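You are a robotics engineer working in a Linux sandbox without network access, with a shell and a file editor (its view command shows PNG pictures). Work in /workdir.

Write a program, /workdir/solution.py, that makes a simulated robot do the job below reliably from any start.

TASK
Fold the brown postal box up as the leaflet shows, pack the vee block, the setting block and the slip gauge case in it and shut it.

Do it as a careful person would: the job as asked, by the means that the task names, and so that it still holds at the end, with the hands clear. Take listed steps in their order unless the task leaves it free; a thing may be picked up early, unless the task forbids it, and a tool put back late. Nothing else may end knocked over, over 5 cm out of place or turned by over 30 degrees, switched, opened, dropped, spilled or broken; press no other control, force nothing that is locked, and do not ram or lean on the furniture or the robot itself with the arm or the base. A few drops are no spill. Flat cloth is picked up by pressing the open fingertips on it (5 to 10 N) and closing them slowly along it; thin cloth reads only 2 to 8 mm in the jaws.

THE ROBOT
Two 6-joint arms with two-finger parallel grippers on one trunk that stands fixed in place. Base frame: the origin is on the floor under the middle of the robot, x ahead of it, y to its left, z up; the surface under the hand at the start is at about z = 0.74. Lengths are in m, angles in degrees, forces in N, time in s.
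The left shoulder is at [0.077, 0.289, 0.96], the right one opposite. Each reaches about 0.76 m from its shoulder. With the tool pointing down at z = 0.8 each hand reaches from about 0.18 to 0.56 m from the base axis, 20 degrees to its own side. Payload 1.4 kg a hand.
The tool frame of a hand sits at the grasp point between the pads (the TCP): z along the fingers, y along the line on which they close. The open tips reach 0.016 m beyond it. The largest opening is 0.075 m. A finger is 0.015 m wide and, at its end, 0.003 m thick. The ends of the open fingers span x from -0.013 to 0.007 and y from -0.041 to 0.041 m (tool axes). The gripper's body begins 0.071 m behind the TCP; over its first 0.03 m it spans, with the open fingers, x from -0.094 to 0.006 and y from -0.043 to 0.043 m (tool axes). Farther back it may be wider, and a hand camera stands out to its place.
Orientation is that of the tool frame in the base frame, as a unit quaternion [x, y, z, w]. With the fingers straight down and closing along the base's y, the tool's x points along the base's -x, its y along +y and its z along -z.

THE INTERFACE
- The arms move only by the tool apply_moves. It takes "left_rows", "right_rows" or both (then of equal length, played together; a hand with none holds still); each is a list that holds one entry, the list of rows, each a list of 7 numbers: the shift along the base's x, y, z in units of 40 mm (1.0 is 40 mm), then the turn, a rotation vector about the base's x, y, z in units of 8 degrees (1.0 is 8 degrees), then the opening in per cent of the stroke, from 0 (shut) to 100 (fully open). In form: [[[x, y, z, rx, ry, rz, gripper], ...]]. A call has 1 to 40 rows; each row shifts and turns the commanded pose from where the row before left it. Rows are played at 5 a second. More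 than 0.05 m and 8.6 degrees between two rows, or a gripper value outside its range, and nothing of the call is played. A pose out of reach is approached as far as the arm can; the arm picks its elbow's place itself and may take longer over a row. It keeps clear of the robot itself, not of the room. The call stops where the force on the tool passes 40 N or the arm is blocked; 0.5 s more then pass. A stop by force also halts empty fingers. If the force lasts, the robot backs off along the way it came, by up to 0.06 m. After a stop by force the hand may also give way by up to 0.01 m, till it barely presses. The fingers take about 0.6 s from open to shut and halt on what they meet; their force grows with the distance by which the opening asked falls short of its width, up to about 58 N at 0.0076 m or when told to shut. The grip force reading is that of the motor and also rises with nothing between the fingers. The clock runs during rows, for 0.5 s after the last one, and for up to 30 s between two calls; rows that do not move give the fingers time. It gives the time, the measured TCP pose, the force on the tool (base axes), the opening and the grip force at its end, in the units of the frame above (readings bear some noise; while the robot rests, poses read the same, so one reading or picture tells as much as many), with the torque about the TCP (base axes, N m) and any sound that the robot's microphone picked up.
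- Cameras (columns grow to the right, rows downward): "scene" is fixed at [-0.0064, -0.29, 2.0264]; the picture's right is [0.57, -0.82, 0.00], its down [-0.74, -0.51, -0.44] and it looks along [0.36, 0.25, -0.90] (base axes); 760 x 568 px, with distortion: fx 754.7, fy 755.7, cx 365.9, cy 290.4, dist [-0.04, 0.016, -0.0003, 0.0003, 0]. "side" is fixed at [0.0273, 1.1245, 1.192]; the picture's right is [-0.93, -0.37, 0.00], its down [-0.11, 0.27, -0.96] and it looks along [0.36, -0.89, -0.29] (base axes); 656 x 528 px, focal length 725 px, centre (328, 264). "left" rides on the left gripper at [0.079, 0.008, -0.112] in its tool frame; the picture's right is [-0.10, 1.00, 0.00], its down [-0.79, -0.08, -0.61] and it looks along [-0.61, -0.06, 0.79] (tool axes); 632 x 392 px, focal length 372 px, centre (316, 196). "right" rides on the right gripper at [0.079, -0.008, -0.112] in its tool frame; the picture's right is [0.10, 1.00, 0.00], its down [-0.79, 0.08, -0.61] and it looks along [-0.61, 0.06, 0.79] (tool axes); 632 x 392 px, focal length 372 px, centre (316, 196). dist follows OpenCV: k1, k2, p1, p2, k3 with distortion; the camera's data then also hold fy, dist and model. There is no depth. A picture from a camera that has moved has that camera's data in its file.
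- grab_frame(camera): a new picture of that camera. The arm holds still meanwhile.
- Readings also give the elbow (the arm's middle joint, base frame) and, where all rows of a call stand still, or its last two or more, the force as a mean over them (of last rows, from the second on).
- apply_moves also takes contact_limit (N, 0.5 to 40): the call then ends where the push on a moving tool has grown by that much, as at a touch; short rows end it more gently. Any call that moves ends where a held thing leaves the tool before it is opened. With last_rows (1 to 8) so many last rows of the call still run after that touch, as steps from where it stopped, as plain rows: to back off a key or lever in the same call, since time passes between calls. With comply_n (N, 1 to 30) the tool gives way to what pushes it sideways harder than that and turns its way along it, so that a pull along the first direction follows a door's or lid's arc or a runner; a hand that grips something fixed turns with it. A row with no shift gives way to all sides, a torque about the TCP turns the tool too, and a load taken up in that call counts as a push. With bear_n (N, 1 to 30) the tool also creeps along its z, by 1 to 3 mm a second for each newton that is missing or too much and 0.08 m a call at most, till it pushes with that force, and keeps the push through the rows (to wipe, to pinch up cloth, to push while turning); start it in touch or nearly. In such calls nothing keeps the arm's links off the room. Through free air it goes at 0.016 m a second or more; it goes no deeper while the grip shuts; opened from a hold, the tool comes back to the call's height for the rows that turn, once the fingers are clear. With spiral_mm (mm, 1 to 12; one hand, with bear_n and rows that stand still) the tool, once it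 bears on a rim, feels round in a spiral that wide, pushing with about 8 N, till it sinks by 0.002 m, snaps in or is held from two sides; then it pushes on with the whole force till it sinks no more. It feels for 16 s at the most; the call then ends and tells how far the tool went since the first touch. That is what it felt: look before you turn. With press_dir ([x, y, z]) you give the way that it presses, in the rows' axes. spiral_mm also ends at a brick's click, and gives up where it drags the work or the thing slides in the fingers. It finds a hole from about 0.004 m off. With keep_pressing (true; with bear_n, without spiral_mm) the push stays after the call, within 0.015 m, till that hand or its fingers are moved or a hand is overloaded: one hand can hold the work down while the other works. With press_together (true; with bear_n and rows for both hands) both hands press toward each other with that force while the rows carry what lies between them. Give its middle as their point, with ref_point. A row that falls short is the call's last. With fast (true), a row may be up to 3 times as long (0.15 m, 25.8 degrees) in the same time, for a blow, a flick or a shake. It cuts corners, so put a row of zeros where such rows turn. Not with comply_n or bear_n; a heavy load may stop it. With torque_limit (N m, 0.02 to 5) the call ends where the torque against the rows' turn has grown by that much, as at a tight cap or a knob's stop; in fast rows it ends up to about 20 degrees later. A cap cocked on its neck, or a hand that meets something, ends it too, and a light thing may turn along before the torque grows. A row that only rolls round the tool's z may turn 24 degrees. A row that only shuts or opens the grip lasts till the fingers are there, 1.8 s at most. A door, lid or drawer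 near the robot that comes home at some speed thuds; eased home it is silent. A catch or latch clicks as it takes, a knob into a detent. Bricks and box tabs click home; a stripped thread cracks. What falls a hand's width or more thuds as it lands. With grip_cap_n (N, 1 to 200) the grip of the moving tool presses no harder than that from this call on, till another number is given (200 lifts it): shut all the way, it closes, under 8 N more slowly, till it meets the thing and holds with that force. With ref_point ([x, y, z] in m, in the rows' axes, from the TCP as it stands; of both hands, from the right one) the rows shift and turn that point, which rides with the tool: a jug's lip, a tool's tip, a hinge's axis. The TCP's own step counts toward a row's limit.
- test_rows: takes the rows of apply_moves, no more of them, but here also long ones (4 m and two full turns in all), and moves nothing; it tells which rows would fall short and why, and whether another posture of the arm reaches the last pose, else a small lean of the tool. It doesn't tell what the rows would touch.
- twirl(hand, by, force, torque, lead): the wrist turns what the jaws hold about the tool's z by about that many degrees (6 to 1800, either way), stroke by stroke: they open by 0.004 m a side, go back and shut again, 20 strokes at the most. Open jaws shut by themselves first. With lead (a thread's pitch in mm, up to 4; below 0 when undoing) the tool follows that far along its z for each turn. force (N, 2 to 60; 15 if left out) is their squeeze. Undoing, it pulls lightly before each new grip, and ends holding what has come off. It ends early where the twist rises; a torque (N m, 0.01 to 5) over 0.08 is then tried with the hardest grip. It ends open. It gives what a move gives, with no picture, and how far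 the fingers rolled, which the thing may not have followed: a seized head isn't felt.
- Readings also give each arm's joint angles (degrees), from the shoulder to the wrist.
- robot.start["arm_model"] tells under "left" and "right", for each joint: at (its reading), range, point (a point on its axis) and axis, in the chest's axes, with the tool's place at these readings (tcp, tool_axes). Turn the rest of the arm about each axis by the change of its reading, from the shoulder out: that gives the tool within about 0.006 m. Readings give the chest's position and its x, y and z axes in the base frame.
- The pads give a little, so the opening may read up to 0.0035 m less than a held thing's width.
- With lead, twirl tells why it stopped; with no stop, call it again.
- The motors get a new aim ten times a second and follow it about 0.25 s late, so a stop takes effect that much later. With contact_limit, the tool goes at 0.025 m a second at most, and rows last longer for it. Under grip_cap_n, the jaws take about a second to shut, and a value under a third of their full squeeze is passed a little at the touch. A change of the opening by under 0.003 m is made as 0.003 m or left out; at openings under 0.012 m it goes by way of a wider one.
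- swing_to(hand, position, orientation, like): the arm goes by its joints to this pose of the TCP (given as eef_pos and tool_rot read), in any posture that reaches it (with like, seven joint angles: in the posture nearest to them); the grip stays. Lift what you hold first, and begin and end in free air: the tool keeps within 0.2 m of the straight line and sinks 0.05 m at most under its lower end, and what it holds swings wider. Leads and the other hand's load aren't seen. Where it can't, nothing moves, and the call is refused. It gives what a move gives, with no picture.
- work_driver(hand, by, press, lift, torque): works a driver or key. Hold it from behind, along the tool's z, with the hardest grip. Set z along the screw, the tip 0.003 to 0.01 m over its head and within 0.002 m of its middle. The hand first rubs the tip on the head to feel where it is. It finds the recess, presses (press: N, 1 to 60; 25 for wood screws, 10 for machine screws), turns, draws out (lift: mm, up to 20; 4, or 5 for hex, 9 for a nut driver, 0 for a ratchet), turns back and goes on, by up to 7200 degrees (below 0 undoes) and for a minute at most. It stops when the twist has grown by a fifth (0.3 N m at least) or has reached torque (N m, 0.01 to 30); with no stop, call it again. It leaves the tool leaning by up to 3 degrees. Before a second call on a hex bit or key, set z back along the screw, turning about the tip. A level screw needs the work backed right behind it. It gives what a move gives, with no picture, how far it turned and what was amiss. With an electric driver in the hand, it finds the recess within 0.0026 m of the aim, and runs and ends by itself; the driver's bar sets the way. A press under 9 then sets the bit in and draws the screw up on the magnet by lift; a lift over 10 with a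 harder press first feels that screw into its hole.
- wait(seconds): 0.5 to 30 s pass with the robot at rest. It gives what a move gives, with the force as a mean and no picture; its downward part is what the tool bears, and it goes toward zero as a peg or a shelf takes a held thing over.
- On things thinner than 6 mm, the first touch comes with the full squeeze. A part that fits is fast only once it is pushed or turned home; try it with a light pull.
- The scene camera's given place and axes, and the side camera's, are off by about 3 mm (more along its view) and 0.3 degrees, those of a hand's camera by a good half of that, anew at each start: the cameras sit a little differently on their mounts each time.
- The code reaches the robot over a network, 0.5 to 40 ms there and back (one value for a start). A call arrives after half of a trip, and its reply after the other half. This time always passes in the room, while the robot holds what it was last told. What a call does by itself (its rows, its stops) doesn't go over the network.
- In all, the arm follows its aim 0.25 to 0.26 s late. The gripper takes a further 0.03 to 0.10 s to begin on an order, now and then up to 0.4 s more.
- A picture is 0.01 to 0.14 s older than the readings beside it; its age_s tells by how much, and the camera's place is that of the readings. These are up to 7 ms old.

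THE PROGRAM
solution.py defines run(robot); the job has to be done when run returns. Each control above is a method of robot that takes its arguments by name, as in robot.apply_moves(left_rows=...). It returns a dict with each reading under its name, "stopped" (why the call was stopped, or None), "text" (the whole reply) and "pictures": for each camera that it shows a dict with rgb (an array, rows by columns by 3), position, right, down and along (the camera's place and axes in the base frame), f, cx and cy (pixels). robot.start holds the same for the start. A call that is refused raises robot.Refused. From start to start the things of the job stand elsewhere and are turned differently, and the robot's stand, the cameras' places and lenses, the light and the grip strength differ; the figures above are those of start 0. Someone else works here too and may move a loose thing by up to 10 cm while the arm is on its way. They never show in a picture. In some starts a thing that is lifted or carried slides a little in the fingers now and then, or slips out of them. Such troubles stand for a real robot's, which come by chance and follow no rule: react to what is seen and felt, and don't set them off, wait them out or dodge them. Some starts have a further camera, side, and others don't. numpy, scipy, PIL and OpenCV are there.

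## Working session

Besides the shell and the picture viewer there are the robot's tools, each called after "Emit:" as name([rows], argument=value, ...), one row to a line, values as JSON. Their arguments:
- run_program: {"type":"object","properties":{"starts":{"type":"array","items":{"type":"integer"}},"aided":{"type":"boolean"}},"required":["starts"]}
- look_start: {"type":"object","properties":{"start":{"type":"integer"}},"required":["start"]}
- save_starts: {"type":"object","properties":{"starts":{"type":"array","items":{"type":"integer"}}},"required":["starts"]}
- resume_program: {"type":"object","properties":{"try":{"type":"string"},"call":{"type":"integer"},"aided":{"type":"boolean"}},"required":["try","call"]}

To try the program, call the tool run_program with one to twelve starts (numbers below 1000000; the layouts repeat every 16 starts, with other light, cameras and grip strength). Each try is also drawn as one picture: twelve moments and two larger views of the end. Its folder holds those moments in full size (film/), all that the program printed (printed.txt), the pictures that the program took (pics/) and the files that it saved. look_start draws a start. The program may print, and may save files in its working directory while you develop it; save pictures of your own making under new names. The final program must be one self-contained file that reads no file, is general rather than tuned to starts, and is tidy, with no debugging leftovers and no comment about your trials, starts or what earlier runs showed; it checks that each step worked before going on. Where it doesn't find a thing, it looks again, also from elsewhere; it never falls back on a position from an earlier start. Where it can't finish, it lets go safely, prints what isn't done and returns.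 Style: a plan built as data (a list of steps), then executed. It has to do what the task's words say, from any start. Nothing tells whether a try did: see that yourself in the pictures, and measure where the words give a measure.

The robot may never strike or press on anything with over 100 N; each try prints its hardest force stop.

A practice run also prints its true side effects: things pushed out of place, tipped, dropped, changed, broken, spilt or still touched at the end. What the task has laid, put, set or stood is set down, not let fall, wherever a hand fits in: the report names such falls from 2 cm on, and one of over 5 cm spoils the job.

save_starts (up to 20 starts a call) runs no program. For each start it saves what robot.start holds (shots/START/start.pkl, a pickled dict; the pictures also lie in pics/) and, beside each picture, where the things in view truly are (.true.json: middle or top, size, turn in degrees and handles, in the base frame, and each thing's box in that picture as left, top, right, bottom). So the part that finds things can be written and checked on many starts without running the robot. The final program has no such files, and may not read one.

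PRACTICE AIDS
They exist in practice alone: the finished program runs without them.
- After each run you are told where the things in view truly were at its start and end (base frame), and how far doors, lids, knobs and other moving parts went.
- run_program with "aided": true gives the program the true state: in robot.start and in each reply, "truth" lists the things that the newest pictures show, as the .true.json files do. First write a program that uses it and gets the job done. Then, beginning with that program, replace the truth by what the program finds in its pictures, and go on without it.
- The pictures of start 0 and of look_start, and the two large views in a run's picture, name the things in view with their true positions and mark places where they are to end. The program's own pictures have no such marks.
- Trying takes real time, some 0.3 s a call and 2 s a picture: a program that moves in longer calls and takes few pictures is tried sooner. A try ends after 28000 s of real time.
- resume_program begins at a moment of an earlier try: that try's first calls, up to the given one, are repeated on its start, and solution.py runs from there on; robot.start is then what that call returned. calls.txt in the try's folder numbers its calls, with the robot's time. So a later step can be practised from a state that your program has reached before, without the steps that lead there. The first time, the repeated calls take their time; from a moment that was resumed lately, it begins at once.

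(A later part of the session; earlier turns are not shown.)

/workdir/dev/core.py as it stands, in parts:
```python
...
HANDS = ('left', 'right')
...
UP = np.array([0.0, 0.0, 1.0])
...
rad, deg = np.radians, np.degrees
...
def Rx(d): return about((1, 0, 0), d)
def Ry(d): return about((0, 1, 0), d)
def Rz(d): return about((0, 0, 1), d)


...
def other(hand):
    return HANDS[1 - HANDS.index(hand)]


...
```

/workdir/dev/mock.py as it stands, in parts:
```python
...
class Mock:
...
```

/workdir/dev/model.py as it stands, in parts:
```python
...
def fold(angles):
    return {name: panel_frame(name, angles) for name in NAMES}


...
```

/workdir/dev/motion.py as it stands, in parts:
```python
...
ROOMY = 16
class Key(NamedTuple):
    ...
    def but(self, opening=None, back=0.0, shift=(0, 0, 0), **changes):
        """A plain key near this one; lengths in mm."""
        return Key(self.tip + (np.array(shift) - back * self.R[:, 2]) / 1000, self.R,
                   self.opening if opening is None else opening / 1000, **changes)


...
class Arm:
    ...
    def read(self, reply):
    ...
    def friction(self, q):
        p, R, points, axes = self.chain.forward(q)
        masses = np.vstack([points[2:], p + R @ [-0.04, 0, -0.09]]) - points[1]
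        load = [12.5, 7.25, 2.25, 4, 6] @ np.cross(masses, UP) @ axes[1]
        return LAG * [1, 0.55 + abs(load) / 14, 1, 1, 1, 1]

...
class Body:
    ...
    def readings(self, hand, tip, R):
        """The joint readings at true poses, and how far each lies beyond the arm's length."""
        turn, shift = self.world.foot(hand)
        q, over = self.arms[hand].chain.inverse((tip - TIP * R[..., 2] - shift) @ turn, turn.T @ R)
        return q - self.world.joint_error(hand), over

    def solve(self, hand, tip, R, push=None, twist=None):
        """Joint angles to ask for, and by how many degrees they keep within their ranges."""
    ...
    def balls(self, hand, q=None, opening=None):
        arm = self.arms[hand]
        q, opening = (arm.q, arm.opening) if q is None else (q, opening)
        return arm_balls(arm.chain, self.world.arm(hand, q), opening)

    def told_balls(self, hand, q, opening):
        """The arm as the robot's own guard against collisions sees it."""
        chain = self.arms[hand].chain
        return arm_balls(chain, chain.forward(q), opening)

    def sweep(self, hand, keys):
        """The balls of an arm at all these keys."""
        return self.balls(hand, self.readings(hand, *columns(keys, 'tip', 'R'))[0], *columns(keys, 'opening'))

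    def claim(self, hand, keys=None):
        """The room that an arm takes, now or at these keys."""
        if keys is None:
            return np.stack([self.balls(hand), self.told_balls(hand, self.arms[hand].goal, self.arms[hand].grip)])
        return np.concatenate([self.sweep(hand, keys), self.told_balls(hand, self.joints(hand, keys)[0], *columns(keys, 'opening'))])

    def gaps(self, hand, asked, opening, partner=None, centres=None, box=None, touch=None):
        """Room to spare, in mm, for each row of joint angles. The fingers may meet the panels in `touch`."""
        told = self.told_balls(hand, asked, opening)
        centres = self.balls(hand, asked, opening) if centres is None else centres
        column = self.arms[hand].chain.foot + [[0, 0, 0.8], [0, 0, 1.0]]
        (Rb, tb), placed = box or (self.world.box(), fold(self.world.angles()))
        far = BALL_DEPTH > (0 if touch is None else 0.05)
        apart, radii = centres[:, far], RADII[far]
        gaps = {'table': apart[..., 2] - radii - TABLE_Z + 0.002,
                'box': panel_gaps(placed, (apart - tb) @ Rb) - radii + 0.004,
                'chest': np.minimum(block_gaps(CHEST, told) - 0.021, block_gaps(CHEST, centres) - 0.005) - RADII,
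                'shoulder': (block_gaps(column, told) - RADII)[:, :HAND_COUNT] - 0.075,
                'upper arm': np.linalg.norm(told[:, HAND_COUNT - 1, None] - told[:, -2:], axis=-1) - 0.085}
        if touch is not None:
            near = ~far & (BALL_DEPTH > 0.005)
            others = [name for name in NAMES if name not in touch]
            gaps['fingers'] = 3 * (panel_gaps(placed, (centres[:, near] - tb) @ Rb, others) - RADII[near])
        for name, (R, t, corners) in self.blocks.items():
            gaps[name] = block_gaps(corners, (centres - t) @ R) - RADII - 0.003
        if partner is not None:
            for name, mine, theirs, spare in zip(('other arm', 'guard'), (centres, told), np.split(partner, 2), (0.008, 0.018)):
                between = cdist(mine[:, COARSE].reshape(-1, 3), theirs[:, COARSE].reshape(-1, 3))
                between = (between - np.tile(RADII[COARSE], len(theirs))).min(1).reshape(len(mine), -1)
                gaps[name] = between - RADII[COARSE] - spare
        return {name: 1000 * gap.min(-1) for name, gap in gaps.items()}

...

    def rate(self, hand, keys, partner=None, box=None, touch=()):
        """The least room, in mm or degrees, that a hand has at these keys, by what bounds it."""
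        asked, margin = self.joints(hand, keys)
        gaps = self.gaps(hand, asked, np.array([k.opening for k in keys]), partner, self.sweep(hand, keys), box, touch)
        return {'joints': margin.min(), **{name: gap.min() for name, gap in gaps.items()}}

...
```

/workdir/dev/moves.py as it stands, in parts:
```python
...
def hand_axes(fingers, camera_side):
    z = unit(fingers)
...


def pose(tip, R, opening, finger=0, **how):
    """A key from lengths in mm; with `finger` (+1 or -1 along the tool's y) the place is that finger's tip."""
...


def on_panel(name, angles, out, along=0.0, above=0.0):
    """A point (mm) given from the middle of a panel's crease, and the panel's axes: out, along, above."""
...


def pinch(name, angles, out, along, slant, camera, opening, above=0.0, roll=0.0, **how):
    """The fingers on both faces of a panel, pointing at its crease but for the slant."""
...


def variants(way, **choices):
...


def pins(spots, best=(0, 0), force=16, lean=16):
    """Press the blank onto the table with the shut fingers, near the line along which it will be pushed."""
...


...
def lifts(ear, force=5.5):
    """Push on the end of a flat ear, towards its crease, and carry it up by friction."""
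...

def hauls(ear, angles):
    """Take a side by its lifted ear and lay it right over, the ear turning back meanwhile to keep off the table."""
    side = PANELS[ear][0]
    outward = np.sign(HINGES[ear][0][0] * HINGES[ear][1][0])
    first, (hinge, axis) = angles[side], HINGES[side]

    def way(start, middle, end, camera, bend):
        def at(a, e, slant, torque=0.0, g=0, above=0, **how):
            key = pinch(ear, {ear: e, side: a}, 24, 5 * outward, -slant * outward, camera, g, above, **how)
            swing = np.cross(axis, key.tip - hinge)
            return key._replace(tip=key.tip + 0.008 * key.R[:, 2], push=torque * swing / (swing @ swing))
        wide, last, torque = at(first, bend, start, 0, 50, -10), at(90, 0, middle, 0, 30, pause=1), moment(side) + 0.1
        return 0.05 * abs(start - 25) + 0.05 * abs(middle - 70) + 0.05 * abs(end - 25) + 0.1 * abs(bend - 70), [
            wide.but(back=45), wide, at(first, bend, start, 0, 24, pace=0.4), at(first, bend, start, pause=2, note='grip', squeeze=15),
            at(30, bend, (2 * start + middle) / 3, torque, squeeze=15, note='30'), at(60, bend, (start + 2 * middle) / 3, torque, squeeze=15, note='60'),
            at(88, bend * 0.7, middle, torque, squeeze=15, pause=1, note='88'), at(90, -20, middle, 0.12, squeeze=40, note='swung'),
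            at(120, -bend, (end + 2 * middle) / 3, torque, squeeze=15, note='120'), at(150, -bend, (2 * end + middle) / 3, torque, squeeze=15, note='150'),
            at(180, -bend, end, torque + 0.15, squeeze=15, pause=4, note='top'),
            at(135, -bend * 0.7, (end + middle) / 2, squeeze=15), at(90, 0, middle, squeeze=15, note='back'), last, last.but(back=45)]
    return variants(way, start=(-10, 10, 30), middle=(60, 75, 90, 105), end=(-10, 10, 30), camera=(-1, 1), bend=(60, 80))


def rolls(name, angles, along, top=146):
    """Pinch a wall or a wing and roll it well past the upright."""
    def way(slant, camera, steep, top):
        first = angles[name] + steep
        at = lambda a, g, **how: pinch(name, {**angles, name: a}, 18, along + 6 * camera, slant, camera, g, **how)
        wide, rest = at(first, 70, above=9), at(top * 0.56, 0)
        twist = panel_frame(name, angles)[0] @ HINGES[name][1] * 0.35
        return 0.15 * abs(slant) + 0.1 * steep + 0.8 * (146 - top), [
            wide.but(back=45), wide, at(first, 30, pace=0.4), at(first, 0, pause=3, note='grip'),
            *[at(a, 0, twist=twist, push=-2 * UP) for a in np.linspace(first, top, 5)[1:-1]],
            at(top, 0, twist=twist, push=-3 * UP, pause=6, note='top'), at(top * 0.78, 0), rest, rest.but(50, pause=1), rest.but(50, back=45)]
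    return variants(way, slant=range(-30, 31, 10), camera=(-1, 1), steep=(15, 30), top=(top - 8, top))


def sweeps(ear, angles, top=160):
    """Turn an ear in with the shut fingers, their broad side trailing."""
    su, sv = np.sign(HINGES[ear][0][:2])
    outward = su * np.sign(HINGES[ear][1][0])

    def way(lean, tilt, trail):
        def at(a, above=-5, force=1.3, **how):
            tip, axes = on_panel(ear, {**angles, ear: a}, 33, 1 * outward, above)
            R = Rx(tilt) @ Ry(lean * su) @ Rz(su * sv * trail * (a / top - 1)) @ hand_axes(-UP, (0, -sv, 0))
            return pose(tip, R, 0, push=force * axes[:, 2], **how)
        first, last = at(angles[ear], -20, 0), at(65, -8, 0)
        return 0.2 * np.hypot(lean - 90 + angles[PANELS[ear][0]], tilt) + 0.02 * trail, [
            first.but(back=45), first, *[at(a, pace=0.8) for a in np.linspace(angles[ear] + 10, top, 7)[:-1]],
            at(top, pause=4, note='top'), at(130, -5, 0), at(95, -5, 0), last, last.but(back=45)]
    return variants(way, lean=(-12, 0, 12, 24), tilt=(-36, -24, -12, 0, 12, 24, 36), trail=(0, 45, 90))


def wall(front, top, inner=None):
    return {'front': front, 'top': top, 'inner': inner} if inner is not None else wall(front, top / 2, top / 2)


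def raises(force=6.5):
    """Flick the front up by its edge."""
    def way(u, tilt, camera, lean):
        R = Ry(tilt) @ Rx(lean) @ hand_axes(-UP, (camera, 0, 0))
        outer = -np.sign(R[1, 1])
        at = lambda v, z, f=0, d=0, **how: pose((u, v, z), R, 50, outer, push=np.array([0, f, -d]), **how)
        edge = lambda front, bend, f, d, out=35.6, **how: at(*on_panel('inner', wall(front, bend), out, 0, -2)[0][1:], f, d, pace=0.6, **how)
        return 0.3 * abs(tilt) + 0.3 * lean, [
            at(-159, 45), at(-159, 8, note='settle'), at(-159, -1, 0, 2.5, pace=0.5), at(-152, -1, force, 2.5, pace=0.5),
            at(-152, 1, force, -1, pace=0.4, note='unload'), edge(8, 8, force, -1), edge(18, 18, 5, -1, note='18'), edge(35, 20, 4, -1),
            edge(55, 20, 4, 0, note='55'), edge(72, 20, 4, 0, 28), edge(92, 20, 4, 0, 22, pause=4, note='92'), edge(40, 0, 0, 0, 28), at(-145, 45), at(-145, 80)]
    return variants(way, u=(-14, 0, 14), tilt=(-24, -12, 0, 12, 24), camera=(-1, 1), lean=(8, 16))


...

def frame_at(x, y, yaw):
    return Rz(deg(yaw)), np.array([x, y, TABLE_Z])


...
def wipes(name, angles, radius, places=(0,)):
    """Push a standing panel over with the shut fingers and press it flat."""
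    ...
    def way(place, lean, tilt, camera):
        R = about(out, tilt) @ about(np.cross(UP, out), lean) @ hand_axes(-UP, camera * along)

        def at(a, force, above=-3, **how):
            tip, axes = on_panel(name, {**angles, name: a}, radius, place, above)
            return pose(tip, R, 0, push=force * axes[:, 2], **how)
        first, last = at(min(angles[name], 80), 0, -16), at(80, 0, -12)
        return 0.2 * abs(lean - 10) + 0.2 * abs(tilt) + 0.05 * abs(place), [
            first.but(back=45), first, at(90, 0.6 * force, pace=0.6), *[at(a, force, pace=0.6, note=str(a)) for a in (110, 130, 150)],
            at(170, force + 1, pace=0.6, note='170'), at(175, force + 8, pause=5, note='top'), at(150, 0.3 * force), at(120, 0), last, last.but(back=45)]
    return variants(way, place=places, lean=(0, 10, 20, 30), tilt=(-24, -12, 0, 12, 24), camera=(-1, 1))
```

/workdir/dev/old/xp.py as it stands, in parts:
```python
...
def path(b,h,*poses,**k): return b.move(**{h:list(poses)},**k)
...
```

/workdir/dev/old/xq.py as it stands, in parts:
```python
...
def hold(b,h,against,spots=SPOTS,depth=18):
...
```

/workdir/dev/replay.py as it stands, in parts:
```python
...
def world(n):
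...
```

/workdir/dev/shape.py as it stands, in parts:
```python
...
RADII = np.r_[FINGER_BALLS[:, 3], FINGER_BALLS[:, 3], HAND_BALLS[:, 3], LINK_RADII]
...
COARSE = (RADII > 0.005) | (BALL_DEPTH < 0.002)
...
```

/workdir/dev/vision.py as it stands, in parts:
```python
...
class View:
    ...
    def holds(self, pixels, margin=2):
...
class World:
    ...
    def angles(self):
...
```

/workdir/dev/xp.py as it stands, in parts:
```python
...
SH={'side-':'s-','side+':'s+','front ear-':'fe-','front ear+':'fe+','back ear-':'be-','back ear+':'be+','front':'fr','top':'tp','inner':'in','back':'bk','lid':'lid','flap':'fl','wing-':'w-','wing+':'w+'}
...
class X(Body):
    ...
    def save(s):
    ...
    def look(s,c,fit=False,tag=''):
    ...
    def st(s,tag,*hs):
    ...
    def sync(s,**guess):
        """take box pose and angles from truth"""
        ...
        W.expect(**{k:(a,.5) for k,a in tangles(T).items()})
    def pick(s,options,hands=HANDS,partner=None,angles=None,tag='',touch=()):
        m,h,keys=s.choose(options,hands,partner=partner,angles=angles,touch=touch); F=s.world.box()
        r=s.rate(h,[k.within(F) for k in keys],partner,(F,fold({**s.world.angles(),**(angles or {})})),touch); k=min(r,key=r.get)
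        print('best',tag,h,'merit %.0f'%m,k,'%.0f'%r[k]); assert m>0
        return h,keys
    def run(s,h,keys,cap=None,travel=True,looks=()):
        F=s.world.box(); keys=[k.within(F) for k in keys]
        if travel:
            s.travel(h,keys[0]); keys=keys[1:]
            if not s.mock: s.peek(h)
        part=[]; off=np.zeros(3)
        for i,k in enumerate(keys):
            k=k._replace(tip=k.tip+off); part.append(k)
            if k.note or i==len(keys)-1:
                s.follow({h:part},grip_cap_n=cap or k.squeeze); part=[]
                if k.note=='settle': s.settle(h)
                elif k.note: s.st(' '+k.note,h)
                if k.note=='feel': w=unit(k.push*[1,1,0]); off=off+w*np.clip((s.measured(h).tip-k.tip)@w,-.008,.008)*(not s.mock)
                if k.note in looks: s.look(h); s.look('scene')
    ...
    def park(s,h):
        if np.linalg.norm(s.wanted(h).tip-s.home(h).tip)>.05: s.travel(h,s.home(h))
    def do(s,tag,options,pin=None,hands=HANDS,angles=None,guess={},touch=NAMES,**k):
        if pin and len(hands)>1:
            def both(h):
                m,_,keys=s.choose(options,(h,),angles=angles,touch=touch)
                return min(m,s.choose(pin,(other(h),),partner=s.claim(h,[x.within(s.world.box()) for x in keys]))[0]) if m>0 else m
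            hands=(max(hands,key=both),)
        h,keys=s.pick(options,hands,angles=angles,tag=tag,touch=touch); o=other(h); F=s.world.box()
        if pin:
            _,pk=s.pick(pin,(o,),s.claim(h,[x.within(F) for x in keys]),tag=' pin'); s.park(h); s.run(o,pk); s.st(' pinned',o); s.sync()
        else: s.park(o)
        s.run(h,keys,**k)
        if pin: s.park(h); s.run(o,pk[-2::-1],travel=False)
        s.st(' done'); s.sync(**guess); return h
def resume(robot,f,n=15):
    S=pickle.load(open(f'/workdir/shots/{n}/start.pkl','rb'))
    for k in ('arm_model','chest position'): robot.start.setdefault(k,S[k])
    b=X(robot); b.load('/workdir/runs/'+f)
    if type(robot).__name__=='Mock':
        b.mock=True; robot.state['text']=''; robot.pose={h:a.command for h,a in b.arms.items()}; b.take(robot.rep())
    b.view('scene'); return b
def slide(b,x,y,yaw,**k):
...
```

```bash
cd /workdir
python3 - <<'EOF'
s=open('dev/motion.py').read()
a=s.index('    def rate(self')
s=s[:a]+'''    def rate(self, hand, options, box, touch):
        """The room, in mm or degrees, that a hand has in each way of doing a thing, and the room that it takes."""
        (Rb, tb), count = box[0], len(options)
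        tip, R, opening, push, twist = (np.array([[key[i] for key in keys] for _, keys in options]) for i in range(5))
        tip, R = tip @ Rb.T + tb, Rb @ R
        asked, margin = self.solve(hand, tip, R, push @ Rb.T, twist @ Rb.T)
        room = np.where(np.abs(np.diff(asked[..., 5], axis=1)).max(1, initial=0) < 2.6, margin.min(1), -90)
        claims, self.why = [None] * count, ['joints'] * count
        for i in np.flatnonzero(room > 0):
            centres = self.balls(hand, self.readings(hand, tip[i], R[i])[0], opening[i])
            gaps = {'joints': room[i], **self.gaps(hand, asked[i], opening[i], None, centres, box, touch)}
            self.why[i] = min(gaps, key=lambda name: gaps[name].min())
            room[i] = gaps[self.why[i]].min()
            claims[i] = np.concatenate([centres, self.told_balls(hand, asked[i], opening[i])])
        return room, claims

    def choose(self, options, holds=None, hands=HANDS, frame=None, angles=None, touch=NAMES):
        """The best of several (cost, keys in the box's frame) ways to do one thing, and to hold the box meanwhile."""
        box = (frame or self.world.box(), fold({**self.world.angles(), **(angles or {})}))
        best = Choice(-np.inf, None, None, None)
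        for hand in hands:
            room, claims = self.rate(hand, options, box, touch)
            worth, why = merit(room, [cost for cost, _ in options]), self.why
            order = np.argsort(-worth)
            if not holds or worth.max() <= 0:
                best = max(best, Choice(worth.max(), hand, options[order[0]][1], None, why[order[0]]), key=lambda c: c.merit)
                continue
            own, taken = self.rate(other(hand), holds, box, ())
            free = np.flatnonzero(own > 0)
            held = np.array([[half[-1] for half in np.split(taken[k], 2)] for k in free])
            for i in order[:40 * bool(len(free))]:
                if worth[i] <= max(best.merit, 0):
                    break
                left = np.minimum(own[free], 1000 * arm_gaps(held[:, 0], held[:, 1], claims[i]))
                both = merit(np.minimum(left, room[i]), [options[i][0] + holds[k][0] for k in free])
                if both.max() > best.merit:
                    best = Choice(both.max(), hand, options[i][1], holds[free[both.argmax()]][1], f'{why[i]} {room[i]:.0f} pin {left[both.argmax()]:.0f}')
        return best


class Choice(NamedTuple):
    merit: float
    hand: str
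    keys: list
    hold: list
    why: str = ''


def arm_gaps(centres, told, partner):
    """The room between rows of one arm's postures and all that the other claims, truly and to the robot's guard."""
    gaps = []
    for mine, theirs, spare in zip((centres, told), np.split(partner, 2), (0.008, 0.018)):
        between = cdist(mine[:, COARSE].reshape(-1, 3), theirs[:, COARSE].reshape(-1, 3))
        between = (between - np.tile(RADII[COARSE], len(theirs))).min(1).reshape(len(mine), -1)
        gaps.append((between - RADII[COARSE]).min(1) - spare)
    return np.minimum(*gaps)


def merit(room, cost):
    """Above zero where there is room at all."""
    return np.where(room > 0, 100 + np.minimum(room, ROOMY) - cost, room)
'''
a=s.index("        if partner is not None:\n            for name, mine"); b=s.index("        return {name: 1000 * gap")
s=s[:a]+"        if partner is not None:\n            gaps['other arm'] = arm_gaps(centres, told, partner)[:, None]\n"+s[b:]
a=s.index("    def sweep(self"); b=s.index("    def gaps(self")
s=s[:a]+'''    def claim(self, hand):
        """The room that an arm takes now."""
        return np.stack([self.balls(hand), self.told_balls(hand, self.arms[hand].goal, self.arms[hand].grip)])

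'''+s[b:]
open('dev/motion.py','w').write(s)
s=open('dev/xp.py').read()
a=s.index("    def pick("); b=s.index("    def run(")
s=s[:a]+s[b:]
a=s.index("    def do("); b=s.index("def resume")
s=s[:a]+'''    def do(s,tag,options,pin=None,hands=HANDS,angles=None,guess={},touch=NAMES,**k):
        c=s.choose(options,pin,hands,angles=angles,touch=touch); h=c.hand
        print('best',tag,h,'merit %.0f'%c.merit,c.why); assert c.merit>0; o=other(h)
        if pin: s.park(h); s.run(o,c.hold); s.st(' pinned',o); s.sync()
        else: s.park(o)
        s.run(h,c.keys,**k)
        if pin: s.park(h); s.run(o,c.hold[-2::-1],travel=False)
        s.st(' done'); s.sync(**guess); return h
'''+s[b:]
open('dev/xp.py','w').write(s)
s=open('dev/moves.py').read()
a=s.index('def hauls'); b=s.index('def rolls')
s=s[:a]+'''def hauls(ear, angles):
    """Stand a side up by its lifted ear, and turn the ear back so that it won't prop the side."""
    side = PANELS[ear][0]
    outward = np.sign(HINGES[ear][0][0] * HINGES[ear][1][0])
    first, (hinge, axis) = angles[side], HINGES[side]

    def way(start, end, camera, bend):
        def at(a, e, slant, torque=0.0, g=0, above=0, **how):
            key = pinch(ear, {ear: e, side: a}, 24, 5 * outward, -slant * outward, camera, g, above, **how)
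            swing = np.cross(axis, key.tip - hinge)
            return key._replace(tip=key.tip + 0.008 * key.R[:, 2], push=torque * swing / (swing @ swing))
        wide, last = at(first, bend, start, 0, 50, -10), at(65, -5, end, 0, 36, pause=1)
        return 0.08 * abs(start - 30) + 0.08 * abs(end - 60) + 0.1 * abs(bend - 65), [
            wide.but(back=45), wide, at(first, bend, start, 0, 24, pace=0.4), at(first, bend, start, pause=2, note='grip'),
            at(first + 30, bend - 5, (2 * start + end) / 3, 0.16), at(first / 2 + 60, bend - 20, (start + 2 * end) / 3, 0.16, note='60'),
            at(88, 10, end, 0.12), at(105, -50, end, 0.12, pause=2, note='swung'), at(65, -5, end), last, last.but(back=45)]
    return variants(way, start=(-10, 10, 30), end=(60, 75, 90, 105), camera=(-1, 1), bend=(60, 75))


'''+s[b:]
s=s.replace("at(a, force, pace=0.6, note=str(a))","at(a, 0.8 * force, pace=0.6)").replace("pace=0.6, note='170'), at(175, force + 8,","pace=0.6), at(175, force + 16,")
open('dev/moves.py','w').write(s)
EOF
cat > solution.py <<'EOF'
import sys; sys.path.insert(0,'/workdir/dev')
from xp import *
def run(robot):
    b=resume(robot,'044_start15/state_128.3.pk'); A=b.world.angles; b.st('start')
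    slide(b,.395,.06,-45,walls=('side+',))
    for n in ('front ear-',):
        su,sv=np.sign(HINGES[n][0][:2])
        b.do(n,lifts(n),pins(list(product(su*np.array((30,60,100)),-sv*np.array((20,55,95)))),(su*97,-sv*50),force=20,lean=20),guess={n:60})
        b.do('haul',hauls(n,A()),pins(list(product(-su*np.array((0,40)),sv*np.array((-50,0,50)))),(-su*40,sv*60),force=22,lean=24),guess={n:0,PANELS[n][0]:55}); b.save()
    for n,s in (('side-',-1),): b.do('wipe',wipes(n,A(),30),pins([(-s*u,0) for u in (10,25,40,55)],best=(-s*40,0)),guess={n:90,'front ear-':-35,'back ear-':-35})
    b.save()
    for n in ('front ear-','front ear+','back ear-','back ear+'): b.do('sweep',sweeps(n,A()),pins(list(product((-40,0,40),(-40,0,40)))),guess={n:90})
    b.save()
EOF
time python3 dev/mock.py 15
```

```text
best slide left merit 114 joints
best front ear- right merit 104 joints 14 pin 20
best haul left merit -11 joints
~~~~~~~~~~~~~~~~~~~^^^
  File "/workdir/solution.py", line 9, in run
    b.do('haul',hauls(n,A()),pins(list(product(-su*np.array((0,40)),sv*np.array((-50,0,50)))),(-su*40,sv*60),force=22,lean=24),guess={n:0,PANELS[n][0]:55}); b.save()
    ~~~~^^^^^^^^^^^^^^^^^^^^^^^^^^^^^^^^^^^^^^^^^^^^^^^^^^^^^^^^^^^^^^^^^^^^^^^^^^^^^^^^^^^^^^^^^^^^^^^^^^^^^^^^^^^^^^^^^^^^^^^^^^^^^^^^^^^^^^^^^^^^^^^^^^^
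  File "/workdir/dev/xp.py", line 76, in do
    print('best',tag,h,'merit %.0f'%c.merit,c.why); assert c.merit>0; o=other(h)
                                                           ^^^^^^^^^
AssertionError

real	0m2.967s
user	0m2.787s
sys	0m0.290s
```

```bash
cd /workdir && cat > dev/feas.py <<'EOF'
"""feasibility tables: feas(dict name->(options,pins,angles))"""
import sys,os; os.environ['OPENBLAS_NUM_THREADS']='1'; sys.path[:0]=['/workdir','/workdir/dev']
from mock import Mock
from xp import *
from multiprocessing import get_context
G={}
def one(z):
    return [G['b'].choose(o,p,frame=frame_at(z[0],z[1],rad(z[2])),angles=a) for o,p,a in G['M'].values()]
def feas(M,places=((.37,.05),(.40,.05),(.43,.05)),yaws=range(-130,200,20)):
    G.update(b=X(Mock(9)),M=M); Z=[(x,y,w) for w in yaws for x,y in places]
    with get_context('fork').Pool(2) as p: R=p.map(one,Z)
    print(places,list(M))
    for i,w in enumerate(yaws):
        print('%4d'%w,' | '.join(' '.join('..' if c.merit<=0 else c.hand[0]+str(int(np.clip((c.merit-96)/2,0,9))) for c in r) for r in R[i*len(places):(i+1)*len(places)]))
EOF
time python3 - <<'EOF'
import sys; sys.path.insert(0,'/workdir/dev')
from feas import *
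M={}
for n in ('front ear-','back ear-','front ear+','back ear+'):
    su,sv=np.sign(HINGES[n][0][:2])
    M['l'+SH[n]]=(lifts(n),pins(list(product(su*np.array((30,60,100)),-sv*np.array((20,55,95)))),(su*97,-sv*50),force=20,lean=20),{})
    M['h'+SH[n]]=(hauls(n,{'side-':0,'side+':0}),pins(list(product(-su*np.array((0,40)),sv*np.array((-50,0,50)))),(-su*40,sv*60),force=22,lean=24),{})
feas(M)
EOF
```

```text
((0.37, 0.05), (0.4, 0.05), (0.43, 0.05)) ['lfe-', 'hfe-', 'lbe-', 'hbe-', 'lfe+', 'hfe+', 'lbe+', 'hbe+']
-130 l5 l4 .. .. l0 .. r3 r0 | l5 l6 .. .. l4 .. r3 r1 | l4 l6 .. .. l6 .. r3 r0
-110 l4 l2 l1 .. .. .. r2 r5 | l4 l4 .. .. r1 .. r1 r5 | l3 l6 .. .. l1 .. r2 r0
 -90 r0 .. l3 l5 l0 .. r1 r4 | r0 l0 l3 l3 r0 .. r0 r0 | l0 l2 l2 .. r0 .. r0 ..
 -70 .. .. l0 l6 r3 r2 l2 .. | l0 .. l1 l4 r3 r5 .. .. | r0 .. l4 l4 r4 r6 .. ..
 -50 r0 .. l3 l4 r5 r4 l1 .. | r3 .. l3 l5 r5 r6 l1 .. | r5 .. l3 l5 r5 r6 .. ..
 -30 r2 .. l3 .. r6 r6 l4 .. | r4 .. l4 .. r5 r6 l1 .. | r6 r0 l4 .. r5 r6 l1 ..
 -10 r1 .. l2 .. r6 r4 l6 .. | r4 .. l4 .. r5 .. l4 .. | r6 r0 l6 .. r3 .. l4 ..
  10 r2 .. l2 .. r4 .. l6 l0 | r5 .. l4 .. r2 .. l5 .. | r6 .. l6 .. r1 .. l4 ..
  30 r4 .. l2 .. r1 .. l5 l5 | r4 .. l4 .. r0 .. l5 l5 | r4 .. l6 l0 .. .. l5 l6
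  50 r3 r0 l0 .. .. .. l5 l4 | r3 r1 l4 .. .. .. l5 l6 | r3 r0 l6 .. .. .. l4 l6
  70 r2 r5 .. .. l1 .. l4 l2 | r1 r5 r1 .. .. .. l4 l4 | r2 r0 l2 .. .. .. l3 l6
  90 r1 r4 r0 .. l3 l5 r0 .. | r0 r0 r0 .. l3 l3 r0 l0 | r0 .. r0 .. l2 .. l0 l2
 110 l2 .. r3 r2 l0 l6 .. .. | .. .. r3 r5 l1 l4 l0 .. | .. .. r4 r6 l4 l4 r0 ..
 130 l1 .. r5 r4 l3 l4 r0 .. | l1 .. r5 r6 l3 l5 r3 .. | .. .. r5 r6 l3 l5 r5 ..
 150 l4 .. r6 r6 l3 .. r2 .. | l1 .. r5 r6 l4 .. r4 .. | l1 .. r5 r6 l4 .. r6 r0
 170 l6 .. r6 r4 l2 .. r1 .. | l4 .. r5 .. l4 .. r4 .. | l4 .. r3 .. l6 .. r6 r0
 190 l6 l0 r4 .. l2 .. r2 .. | l5 .. r2 .. l4 .. r5 .. | l4 .. r1 .. l6 .. r6 ..
real	2m29.575s
user	4m14.480s
sys	0m20.144s
```

```bash
cd /workdir && sed -i "s/for n in ('front ear-',):/for n in ('back ear-',):/; s/slide(b,.395,.06,-45/slide(b,.39,.055,-50/" solution.py && python3 dev/mock.py 15; grep wait runs/044_start15/calls.txt | tail -1
```

```text
best slide left merit 114 joints
best back ear- left merit 100 joints 16 pin 14
best haul left merit 108 joints 16 pin 19
best wipe left merit 111 joints 17 pin 21
best sweep left merit 98 joints 11 pin 14
best sweep left merit -21 joints 16 pin -21
~~~~~~~~~~~~~~~~~~~~~~~~~~~~~~~~~~~~~~~~^^^
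  File "/workdir/solution.py", line 12, in run
    for n in ('front ear-','front ear+','back ear-','back ear+'): b.do('sweep',sweeps(n,A()),pins(list(product((-40,0,40),(-40,0,40)))),guess={n:90})
                                                                  ~~~~^^^^^^^^^^^^^^^^^^^^^^^^^^^^^^^^^^^^^^^^^^^^^^^^^^^^^^^^^^^^^^^^^^^^^^^^^^^^^^^
  File "/workdir/dev/xp.py", line 76, in do
    print('best',tag,h,'merit %.0f'%c.merit,c.why); assert c.merit>0; o=other(h)
                                                           ^^^^^^^^^
AssertionError

75 128.3 s wait
```

```bash
cd /workdir && sed -i "s/pins(list(product((-40,0,40),(-40,0,40))))/pins(list(product((-45,0,45),(-45,45,140))))/" solution.py && python3 dev/mock.py 15
```

```text
best slide left merit 114 joints
best back ear- left merit 100 joints 16 pin 14
best haul left merit 108 joints 16 pin 19
best wipe left merit 111 joints 17 pin 21
best sweep left merit 97 joints 11 pin 12
best sweep left merit -15 joints 16 pin -15
~~~~~~~~~~~~~~~~~~~~~~~~~~~~~~~~~~~~^^^
  File "/workdir/solution.py", line 12, in run
    for n in ('front ear-','front ear+','back ear-','back ear+'): b.do('sweep',sweeps(n,A()),pins(list(product((-45,0,45),(-45,45,140)))),guess={n:90})
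                                                                  ~~~~^^^^^^^^^^^^^^^^^^^^^^^^^^^^^^^^^^^^^^^^^^^^^^^^^^^^^^^^^^^^^^^^^^^^^^^^^^^^^^^^^
  File "/workdir/dev/xp.py", line 76, in do
    print('best',tag,h,'merit %.0f'%c.merit,c.why); assert c.merit>0; o=other(h)
                                                           ^^^^^^^^^
AssertionError
```

```bash
cd /workdir && python3 - <<'EOF'
s=open('dev/moves.py').read()
a=s.index('def sweeps'); b=s.index('def wall')
s=s[:a]+'''def sweeps(ear, angles, top=165):
    """Turn an ear in with the shut fingers, their broad side never leading."""
    su, sv = np.sign(HINGES[ear][0][:2])
    outward = su * np.sign(HINGES[ear][1][0])

    def way(lean, tilt, headings):
        def at(a, above=-5, force=1.0, **how):
            tip, axes = on_panel(ear, {**angles, ear: a}, 33, 1 * outward, above)
            heading = np.clip(headings, a - 160, a + 20)
            return pose(tip, Rx(tilt) @ Ry(lean * su) @ Rz(su * sv * heading) @ hand_axes(-UP, (0, -sv, 0)), 0, push=force * axes[:, 2], **how)
        first, last = at(angles[ear], -22, 0), at(65, -8, 0)
        return 0.2 * np.hypot(lean, tilt) + 0.02 * abs(headings), [
            first.but(back=45), first, *[at(a, pace=0.8) for a in np.linspace(angles[ear] + 10, top, 7)[:-1]],
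            at(top, pause=4, note='top'), at(130, -5, 0), at(95, -5, 0), last, last.but(back=45)]
    return variants(way, lean=(-24, -12, 0, 12, 24), tilt=(-30, -15, 0, 15, 30), headings=(-100, -50, 0, 50, 100))


'''+s[b:]
open('dev/moves.py','w').write(s)
EOF
python3 dev/mock.py 15
```

```text
best slide left merit 114 joints
best back ear- left merit 100 joints 16 pin 14
best haul left merit 108 joints 16 pin 19
best wipe left merit 111 joints 17 pin 21
best sweep left merit -6 joints 1 pin -6
~~~~~~~~~~~~~~~~~~~~~~~~~~~~~~~~~~~~^^^
  File "/workdir/solution.py", line 12, in run
    for n in ('front ear-','front ear+','back ear-','back ear+'): b.do('sweep',sweeps(n,A()),pins(list(product((-45,0,45),(-45,45,140)))),guess={n:90})
                                                                  ~~~~^^^^^^^^^^^^^^^^^^^^^^^^^^^^^^^^^^^^^^^^^^^^^^^^^^^^^^^^^^^^^^^^^^^^^^^^^^^^^^^^^
  File "/workdir/dev/xp.py", line 76, in do
    print('best',tag,h,'merit %.0f'%c.merit,c.why); assert c.merit>0; o=other(h)
                                                           ^^^^^^^^^
AssertionError
```

```bash
cd /workdir && python3 - <<'EOF'
s=open('dev/moves.py').read()
b=s.index('def wall')
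s=s[:b]+'''def twists(ear, angles, top, upright):
    """Pinch an ear from above and turn it on its crease, with its side held at `upright` degrees."""
    side = PANELS[ear][0]
    outward, sense = np.sign(HINGES[ear][0][0] * HINGES[ear][1][0]), np.sign(top - angles[ear])

    def way(slant, camera, early):
        at = lambda a, g=0, s=upright, **how: pinch(ear, {side: s, ear: a}, 28, outward, -slant * outward, camera, g, **how)
        start, rest = angles[ear] + sense * early, 0.6 * top - 12 * sense
        grip = at(start, s=(angles[side] + 2 * 90) / 3, pause=2, note='grip')
        wide = grip.but(56)._replace(tip=at(angles[ear], s=angles[side]).tip)
        last = at(rest, 26, 88, pause=1)
        return 0.15 * abs(slant - 85) + 0.1 * early, [
            wide.but(back=45), wide, grip.but(16, pace=0.3), grip, *[at(a, push=-4 * UP) for a in np.linspace(start, top, 6)[1:-1]],
            at(top, push=-4 * UP, pause=3, note='top'), at((top + rest) / 2), at(rest, s=88), last, last.but(back=45)]
    return variants(way, slant=range(45, 121, 15), camera=(-1, 1), early=(15, 30, 45))


def heaves(ear, angles, top=90):
    """Raise a side by its standing ear."""
    side = PANELS[ear][0]
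    outward = np.sign(HINGES[ear][0][0] * HINGES[ear][1][0])
    first = angles[side]

    def way(slant, camera, bend, unbend):
        at = lambda a, g, **how: pinch(ear, {ear: bend - unbend * a / top, side: a}, 16, 0, -slant * outward, camera, g, **how)
        wide = at(first, 50, above=-10)
        return 0.1 * abs(slant + first - 40) + 0.1 * abs(bend - 75), [
            wide.but(back=45), wide, at(first, 24, pace=0.4), at(first, 0, pause=2, note='grip'),
            *[at(a, 0) for a in np.linspace(first, top, 6)[1:-1]], at(top, 0, pause=4, note='top'),
            at(top * 0.75, 0), at(top / 2, 0), at(top / 2, 40, pause=1), at(top / 2, 40).but(back=45)]
    return variants(way, slant=range(10, 61, 10), camera=(-1, 1), bend=(55, 70, 85), unbend=(0, 25, 50))


'''+s[b:]
open('dev/moves.py','w').write(s)
EOF
time python3 - <<'EOF'
import sys; sys.path.insert(0,'/workdir/dev')
from feas import *
M={}
for n in ('front ear-','back ear-','front ear+','back ear+'):
    M['h'+SH[n]]=(heaves(n,{'side-':0,'side+':0}),None,{})
for n in ('front ear-','back ear-','front ear+','back ear+'):
    A={'side-':88,'side+':88,n:-35}
    M['t'+SH[n]]=(twists(n,A,130,88),None,A)
feas(M,yaws=range(-90,90,20))
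EOF
```

```text
((0.37, 0.05), (0.4, 0.05), (0.43, 0.05)) ['hfe-', 'hbe-', 'hfe+', 'hbe+', 'tfe-', 'tbe-', 'tfe+', 'tbe+']
 -90 l2 .. r2 .. r3 l8 l8 r7 | l5 .. r6 .. r1 l8 l8 r7 | l6 .. r6 .. r6 l3 l8 r7
 -70 .. .. r6 .. r7 l8 l8 r1 | .. .. r6 .. r8 l8 l8 r0 | .. .. r6 .. r6 l8 l8 ..
 -50 .. l2 r3 .. .. l8 l7 l3 | .. .. r3 .. r4 l8 l6 .. | .. .. r3 .. l6 l8 l4 ..
 -30 .. .. .. .. .. l8 r7 l7 | .. .. .. .. l1 l8 r8 l1 | .. l2 .. .. l7 l8 r8 ..
 -10 .. .. .. .. l4 l7 r8 l8 | .. .. .. .. l8 l7 r8 l7 | .. .. .. .. l8 l7 r8 l7
  10 .. .. .. .. l8 r4 r7 l8 | .. .. .. .. l8 r3 r6 l8 | .. .. .. .. l8 r7 r5 l8
  30 .. .. .. .. r8 .. r0 l8 | .. .. .. .. r8 r0 .. l8 | r1 .. .. .. r8 r7 .. l8
  50 r2 .. .. l3 r8 .. .. l5 | .. .. .. l3 r8 l1 .. l6 | .. .. .. .. r8 r7 .. l6
  70 .. .. .. .. r8 l7 .. .. | .. .. .. l3 r7 l8 .. .. | .. r1 .. l3 r7 l8 .. ..
real	0m4.612s
user	0m7.668s
sys	0m0.136s
```

```bash
cd /workdir && python3 - <<'EOF'
s=open('solution.py').read()
a=s.index("    for n in ('front ear-','front ear+'")
s=s[:a]+'''    slide(b,.40,.07,-8)
    for n in ('front ear-','front ear+','back ear-','back ear+'): b.do('twist',twists(n,A(),135,88),guess={n:70})
    b.save()
'''
open('solution.py','w').write(s)
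EOF
python3 dev/mock.py 15
```

```text
best slide left merit 114 joints
best back ear- left merit 100 joints 16 pin 14
best haul left merit 108 joints 16 pin 19
best wipe left merit 111 joints 17 pin 21
best slide left merit 116 joints
best twist left merit 114 chest
best twist right merit 109 joints
best twist left merit 112 joints
best twist left merit 110 joints
mock ok 161.6 55
```

Emit:
resume_program(try="044_start15", call=75, aided=true)

```text
start 15: the program ran to its end; ended at 314 s after 69 calls; force stops 0; side effects: none; picture: runs/045_start15/film.png
truly, at the start (base frame, m): brown postal box middle [0.428, 0.008, 0.741], turned -45.0 degrees; vee block middle [0.608, -0.138, 0.752], turned -61.0 degrees; brown postal box inside top [0.429, 0.009, 0.743], turned -45.0 degrees; setting block middle [0.703, -0.279, 0.75], turned 60.0 degrees; slip gauge case middle [0.664, -0.053, 0.751], turned 60.0 degrees; brown postal box left side middle [0.357, 0.08, 0.741], turned to 0.0 degrees (shut 90.0, open 0.0); brown postal box left front ear middle [0.292, 0.015, 0.741], turned to 0.0 degrees (shut 90.0, open 0.0); brown postal box inner wall middle [0.332, -0.087, 0.741], turned to -0.0 degrees (shut 90.0, open 0.0); brown postal box right front ear middle [0.434, -0.128, 0.741], turned to 0.0 degrees (shut 90.0, open 0.0); brown postal box left back ear middle [0.422, 0.143, 0.741], turned to 0.0 degrees (shut 90.0, open 0.0); brown postal box wall top middle [0.348, -0.071, 0.741], turned to -0.0 degrees (shut 90.0, open 0.0); brown postal box front wall middle [0.364, -0.056, 0.741], turned to -0.0 degrees (shut 90.0, open 0.0); brown postal box back wall middle [0.493, 0.072, 0.741], turned to -0.0 degrees (shut 90.0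, open 0.0); brown postal box right side middle [0.499, -0.063, 0.741], turned to 0.0 degrees (shut 90.0, open 0.0); brown postal box left lid wing middle [0.491, 0.199, 0.741], turned to 0.0 degrees (shut 90.0, open 0.0); brown postal box lid middle [0.554, 0.132, 0.741], turned to -0.0 degrees (shut 90.0, open 0.0)
truly, at the end (base frame, m): brown postal box middle [0.394, 0.065, 0.742], turned -2.0 degrees; vee block middle [0.608, -0.138, 0.752], turned -61.0 degrees; brown postal box inside top [0.395, 0.066, 0.743], turned -2.0 degrees; setting block middle [0.703, -0.279, 0.75], turned 60.0 degrees; slip gauge case middle [0.664, -0.053, 0.751], turned 60.0 degrees; brown postal box right back ear middle [0.46, 0.138, 0.761], turned to 67.9 degrees (shut 90.0, open 0.0); brown postal box back wall middle [0.398, 0.155, 0.742], turned to -0.0 degrees (shut 90.0, open 0.0); brown postal box right side middle [0.477, 0.061, 0.761], turned to 87.7 degrees (shut 90.0, open 0.0); brown postal box left back ear middle [0.336, 0.143, 0.761], turned to 69.8 degrees (shut 90.0, open 0.0); brown postal box lid middle [0.402, 0.241, 0.742], turned to 0.0 degrees (shut 90.0, open 0.0); brown postal box right lid wing middle [0.493, 0.24, 0.742], turned to 0.0 degrees (shut 90.0, open 0.0); brown postal box left side middle [0.313, 0.068, 0.761], turned to 88.6 degrees (shut 90.0, open 0.0); brown postal box right front ear middle [0.451, -0.014, 0.761], turned to 70.0 degrees (shut 90.0, open 0.0); brown postal box left lid wing middle [0.311, 0.247, 0.742], turned to 0.1 degrees (shut 90.0, open 0.0); brown postal box lid flap middle [0.405, 0.322, 0.741], turned to 0.0 degrees (shut 90.0, open 0.0); brown postal box front wall middle [0.391, -0.026, 0.742], turned to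 0.8 degrees (shut 90.0, open 0.0)
truly, parts that move: brown postal box left side turns from 90 (shut) to 0 (open) degrees: 0 at the start, 0 to 161.2 on the way, 88.6 at the end; brown postal box left front ear turns from 90 (shut) to 0 (open) degrees: 0 at the start, -78.9 to 132.6 on the way, 68.9 at the end; brown postal box inner wall turns from 90 (shut) to 0 (open) degrees: -0 at the start, -0 to -0 on the way, -0 at the end; brown postal box right front ear turns from 90 (shut) to 0 (open) degrees: 0 at the start, -78.8 to 135 on the way, 70 at the end; brown postal box left back ear turns from 90 (shut) to 0 (open) degrees: 0 at the start, -78.9 to 134 on the way, 69.8 at the end; brown postal box wall top turns from 90 (shut) to 0 (open) degrees: -0 at the start, -0 to 0.5 on the way, 0.4 at the end; brown postal box front wall turns from 90 (shut) to 0 (open) degrees: -0 at the start, -0.1 to 1 on the way, 0.8 at the end; brown postal box back wall turns from 90 (shut) to 0 (open) degrees: -0 at the start, -0.5 to 0.2 on the way, -0 at the end
start box(0,0,1)+0 t0 s+=89 fe+=-30 be+=-38
best slide left merit 114 joints
  fit left 99 177   corr (-1,1,-1)
 grip l d(1,-0,-4) F(-0,0,1) g2 box(1,-0,1)+0 t0 s+=103
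 done box(-32,-24,1)+2 t0 s+=89
box at [386.  59.] -50
best back ear- left merit 100 joints 37 pin 15
  fit right 69 155   corr (0,1,0)
 pinned r d(-2,-9,-3) F(0,-0,-19) g0 box(0,0,1)+0 t0 
  fit left 123 311   corr (0,0,-0)
 feel l d(-2,-5,0) F(0,-5,-4) g60 box(-0,1,1)-0 t0 
 top l d(-4,-4,-1) F(0,-1,0) g60 box(-0,1,1)-0 t0 be-=130
 done box(-0,1,1)-0 t0 be-=66
best haul left merit 109 joints 16 pin 19
  fit right 124 178   corr (0,-1,-1)
 pinned r d(0,-14,-9) F(-1,-0,-21) g0 box(0,0,0)+0 t0 
  fit left 117 321   corr (-1,1,0)
 grip l d(-2,-1,-1) F(-0,0,1) g2 box(-1,0,0)+0 t0 be-=60
 60 l d(-0,-0,-3) F(5,1,1) g2 box(-1,0,0)+0 t0 s-=55 be-=42
 swung l d(-3,1,-6) F(4,-0,4) g2 box(-1,0,0)+0 t0 s-=103 be-=-49
 done box(-1,0,1)+0 t0 s-=53 be-=-7
saved at t 195.7
best wipe left merit 111 joints 16 pin 21
  fit right 105 201   corr (0,-1,-1)
 pinned r d(1,-9,-4) F(-1,0,-16) g0 box(-0,-0,0)-0 t0 
  fit left 93 221   corr (1,0,0)
 top l d(-10,-2,-1) F(2,-1,-24) g0 box(0,0,0)+0 t0 s-=161 fe-=-79 be-=-79
 done box(0,0,1)+0 t0 s-=89 fe-=-40 be-=-19
saved at t 218.6
best slide left merit 116 joints
  fit left 34 132   corr (-1,1,-1)
 grip l d(-2,-3,-4) F(-0,-0,2) g2 box(1,0,1)+0 t0 
 done box(4,21,1)+42 t0 
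box at [404.  70.] -8
best twist left merit 114 chest
  fit left 18 60   corr (1,1,0)
 grip l d(-1,1,-2) F(0,-0,1) g2 box(-1,2,1)+0 t1 fe-=-26
 top l d(1,4,-3) F(-0,-0,-3) g2 box(-3,4,1)+2 t0 fe-=133
 done box(-6,3,1)+3 t0 fe-=69
best twist right merit 108 joints
  fit right 99 294   corr (1,-0,1)
 grip r d(-3,0,-3) F(-0,-0,1) g2 box(-2,-1,1)-0 t0 fe+=-15
 top r d(-5,-0,-4) F(0,-0,-3) g2 box(-2,-1,1)-0 t0 fe+=135
 done box(-2,0,1)-0 t0 fe+=70
best twist left merit 113 joints
  fit left 87 141   corr (1,0,0)
 grip l d(0,0,-0) F(0,-0,-0) g2 box(0,-1,1)-1 t0 be-=-4
 top l d(0,0,-0) F(-0,0,-4) g2 box(0,-2,0)-1 t0 be-=134
 done box(-3,-1,1)-2 t0 be-=70
best twist left merit 111 joints
  fit left 98 186   corr (-1,0,0)
 grip l d(0,-1,-1) F(0,0,0) g2 box(6,-7,1)+3 t0 be+=-12
 top l d(1,3,-2) F(-0,-0,-3) g2 box(6,-7,0)+4 t0 be+=131
 done box(2,-8,1)+4 t0 be+=68
saved at t 314.2
```

```bash
cd /workdir && python3 - <<'EOF'
s=open('dev/moves.py').read()
a=s.index('def heaves'); b=s.index('def wall')
s=s[:a]+s[b:]
a=s.index('def raises'); b=s.index('def frame_at')
s=s[:a]+'''def raises(force=7):
    """Push on the front's edge and carry it up by friction."""
    def way(u, tilt, camera, lean):
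        R = Ry(tilt) @ Rx(lean) @ hand_axes(-UP, (camera, 0, 0))
        at = lambda v, z, f=0, d=0, **how: pose((u, v, z), R, 60, -np.sign(R[1, 1]), push=np.array([0, f, -d]), **how)
        edge = lambda front, bend, f, d, out=35.6, **how: at(*on_panel('inner', wall(front, bend), out, 0, -2)[0][1:], f, d, pace=0.6, **how)
        return 0.3 * abs(tilt) + 0.3 * lean + 0.1 * abs(u), [
            at(-161, 45), at(-161, 8, note='settle'), at(-161, 0, 0, 2, pace=0.5), at(-152, 0, force, 3, pace=0.6, pause=2),
            at(-152, 0, 3, 9, pause=2), at(-152, 0, force, 3, note='feel'), at(-152, 0, force, -1),
            edge(8, 8, force, -1.5), edge(18, 18, 5.5, -1.5, note='18'), edge(35, 20, 4.5, -1),
            edge(55, 20, 4, 0, 33, note='55'), edge(72, 20, 4, 0, 28), edge(92, 20, 4, 0, 22, pause=4, note='92'), edge(40, 0, 0, 0, 28), at(-145, 45), at(-145, 80)]
    return variants(way, u=(-12, 0, 12), tilt=(-24, -12, 0, 12, 24), camera=(-1, 1), lean=(8, 16))


def tucks(angles):
    """Stand the front up, roll the inner wall down over the ears and squeeze it home."""
    def way(tilt, camera, leaning):
        def at(front, top, inner, lean, force, above=-2, **how):
            tip, axes = on_panel('inner', wall(front, top, inner), 24, 0, above)
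            R = Rx(lean * leaning) @ Ry(tilt) @ hand_axes(-UP, (camera, 0, 0))
            opening = 40 if inner < 30 else tip[1] + 73 + (80 - inner) / 8
            push = force * axes[:, 2] if top + inner < 90 else -force * UP
            return pose(tip, R, opening, np.sign(R[1, 1]), push=push, pace=0.5, **how)
        first = at(angles['front'], angles['top'], angles['inner'], 1, 0, above=-18)
        home = pose((0, -68.2, 14), Ry(tilt) @ hand_axes(-UP, (camera, 0, 0)), 0, push=-6 * UP, squeeze=50)
        return 0.3 * abs(tilt) + 0.2 * (16 - leaning), [
            first.but(back=40), first, at(70, 12, 8, 1, 2), at(92, 18, 10, 1, 3.5, note='a'), at(92, 45, 12, 1, 6, note='b'),
            at(92, 70, 13, 1, 6, note='c'), at(92, 92, 16, 0.8, 7, note='d'), at(92, 93, 40, 0.5, 8, note='e'), at(92, 93, 62, 0.2, 7, note='f'),
            home._replace(opening=0.012, pace=0.25, note='g'), home._replace(pause=3, note='squeeze'), home.but(30, pause=1), home.but(30, back=55)]
    return variants(way, tilt=(-24, -12, 0, 12, 24), camera=(-1, 1), leaning=(8, 16))


'''+s[b:]
open('dev/moves.py','w').write(s)
EOF
cat > solution.py <<'EOF'
import sys; sys.path.insert(0,'/workdir/dev')
from xp import *
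def run(robot):
    b=resume(robot,'045_start15/state_314.2.pk'); A=b.world.angles; b.st('start')
    P=pins(list(product((-20,0,20),(15,30,45))),best=(0,15),force=20,lean=22)
    b.do('raise',raises(),P,guess=wall(49,5,0)); b.save()
    b.do('tuck',tucks(A()),P,angles=wall(90,180),looks=('d',)); b.look('scene'); b.save()
EOF
python3 dev/mock.py 15;  grep wait runs/045_start15/calls.txt | tail -3
```

```text
best raise right merit 106 box 26 pin 17
best tuck right merit 110 joints 18 pin 16
mock ok 55.49999999999999 28
106 195.7 s wait
116 218.6 s wait
144 314.2 s wait
```

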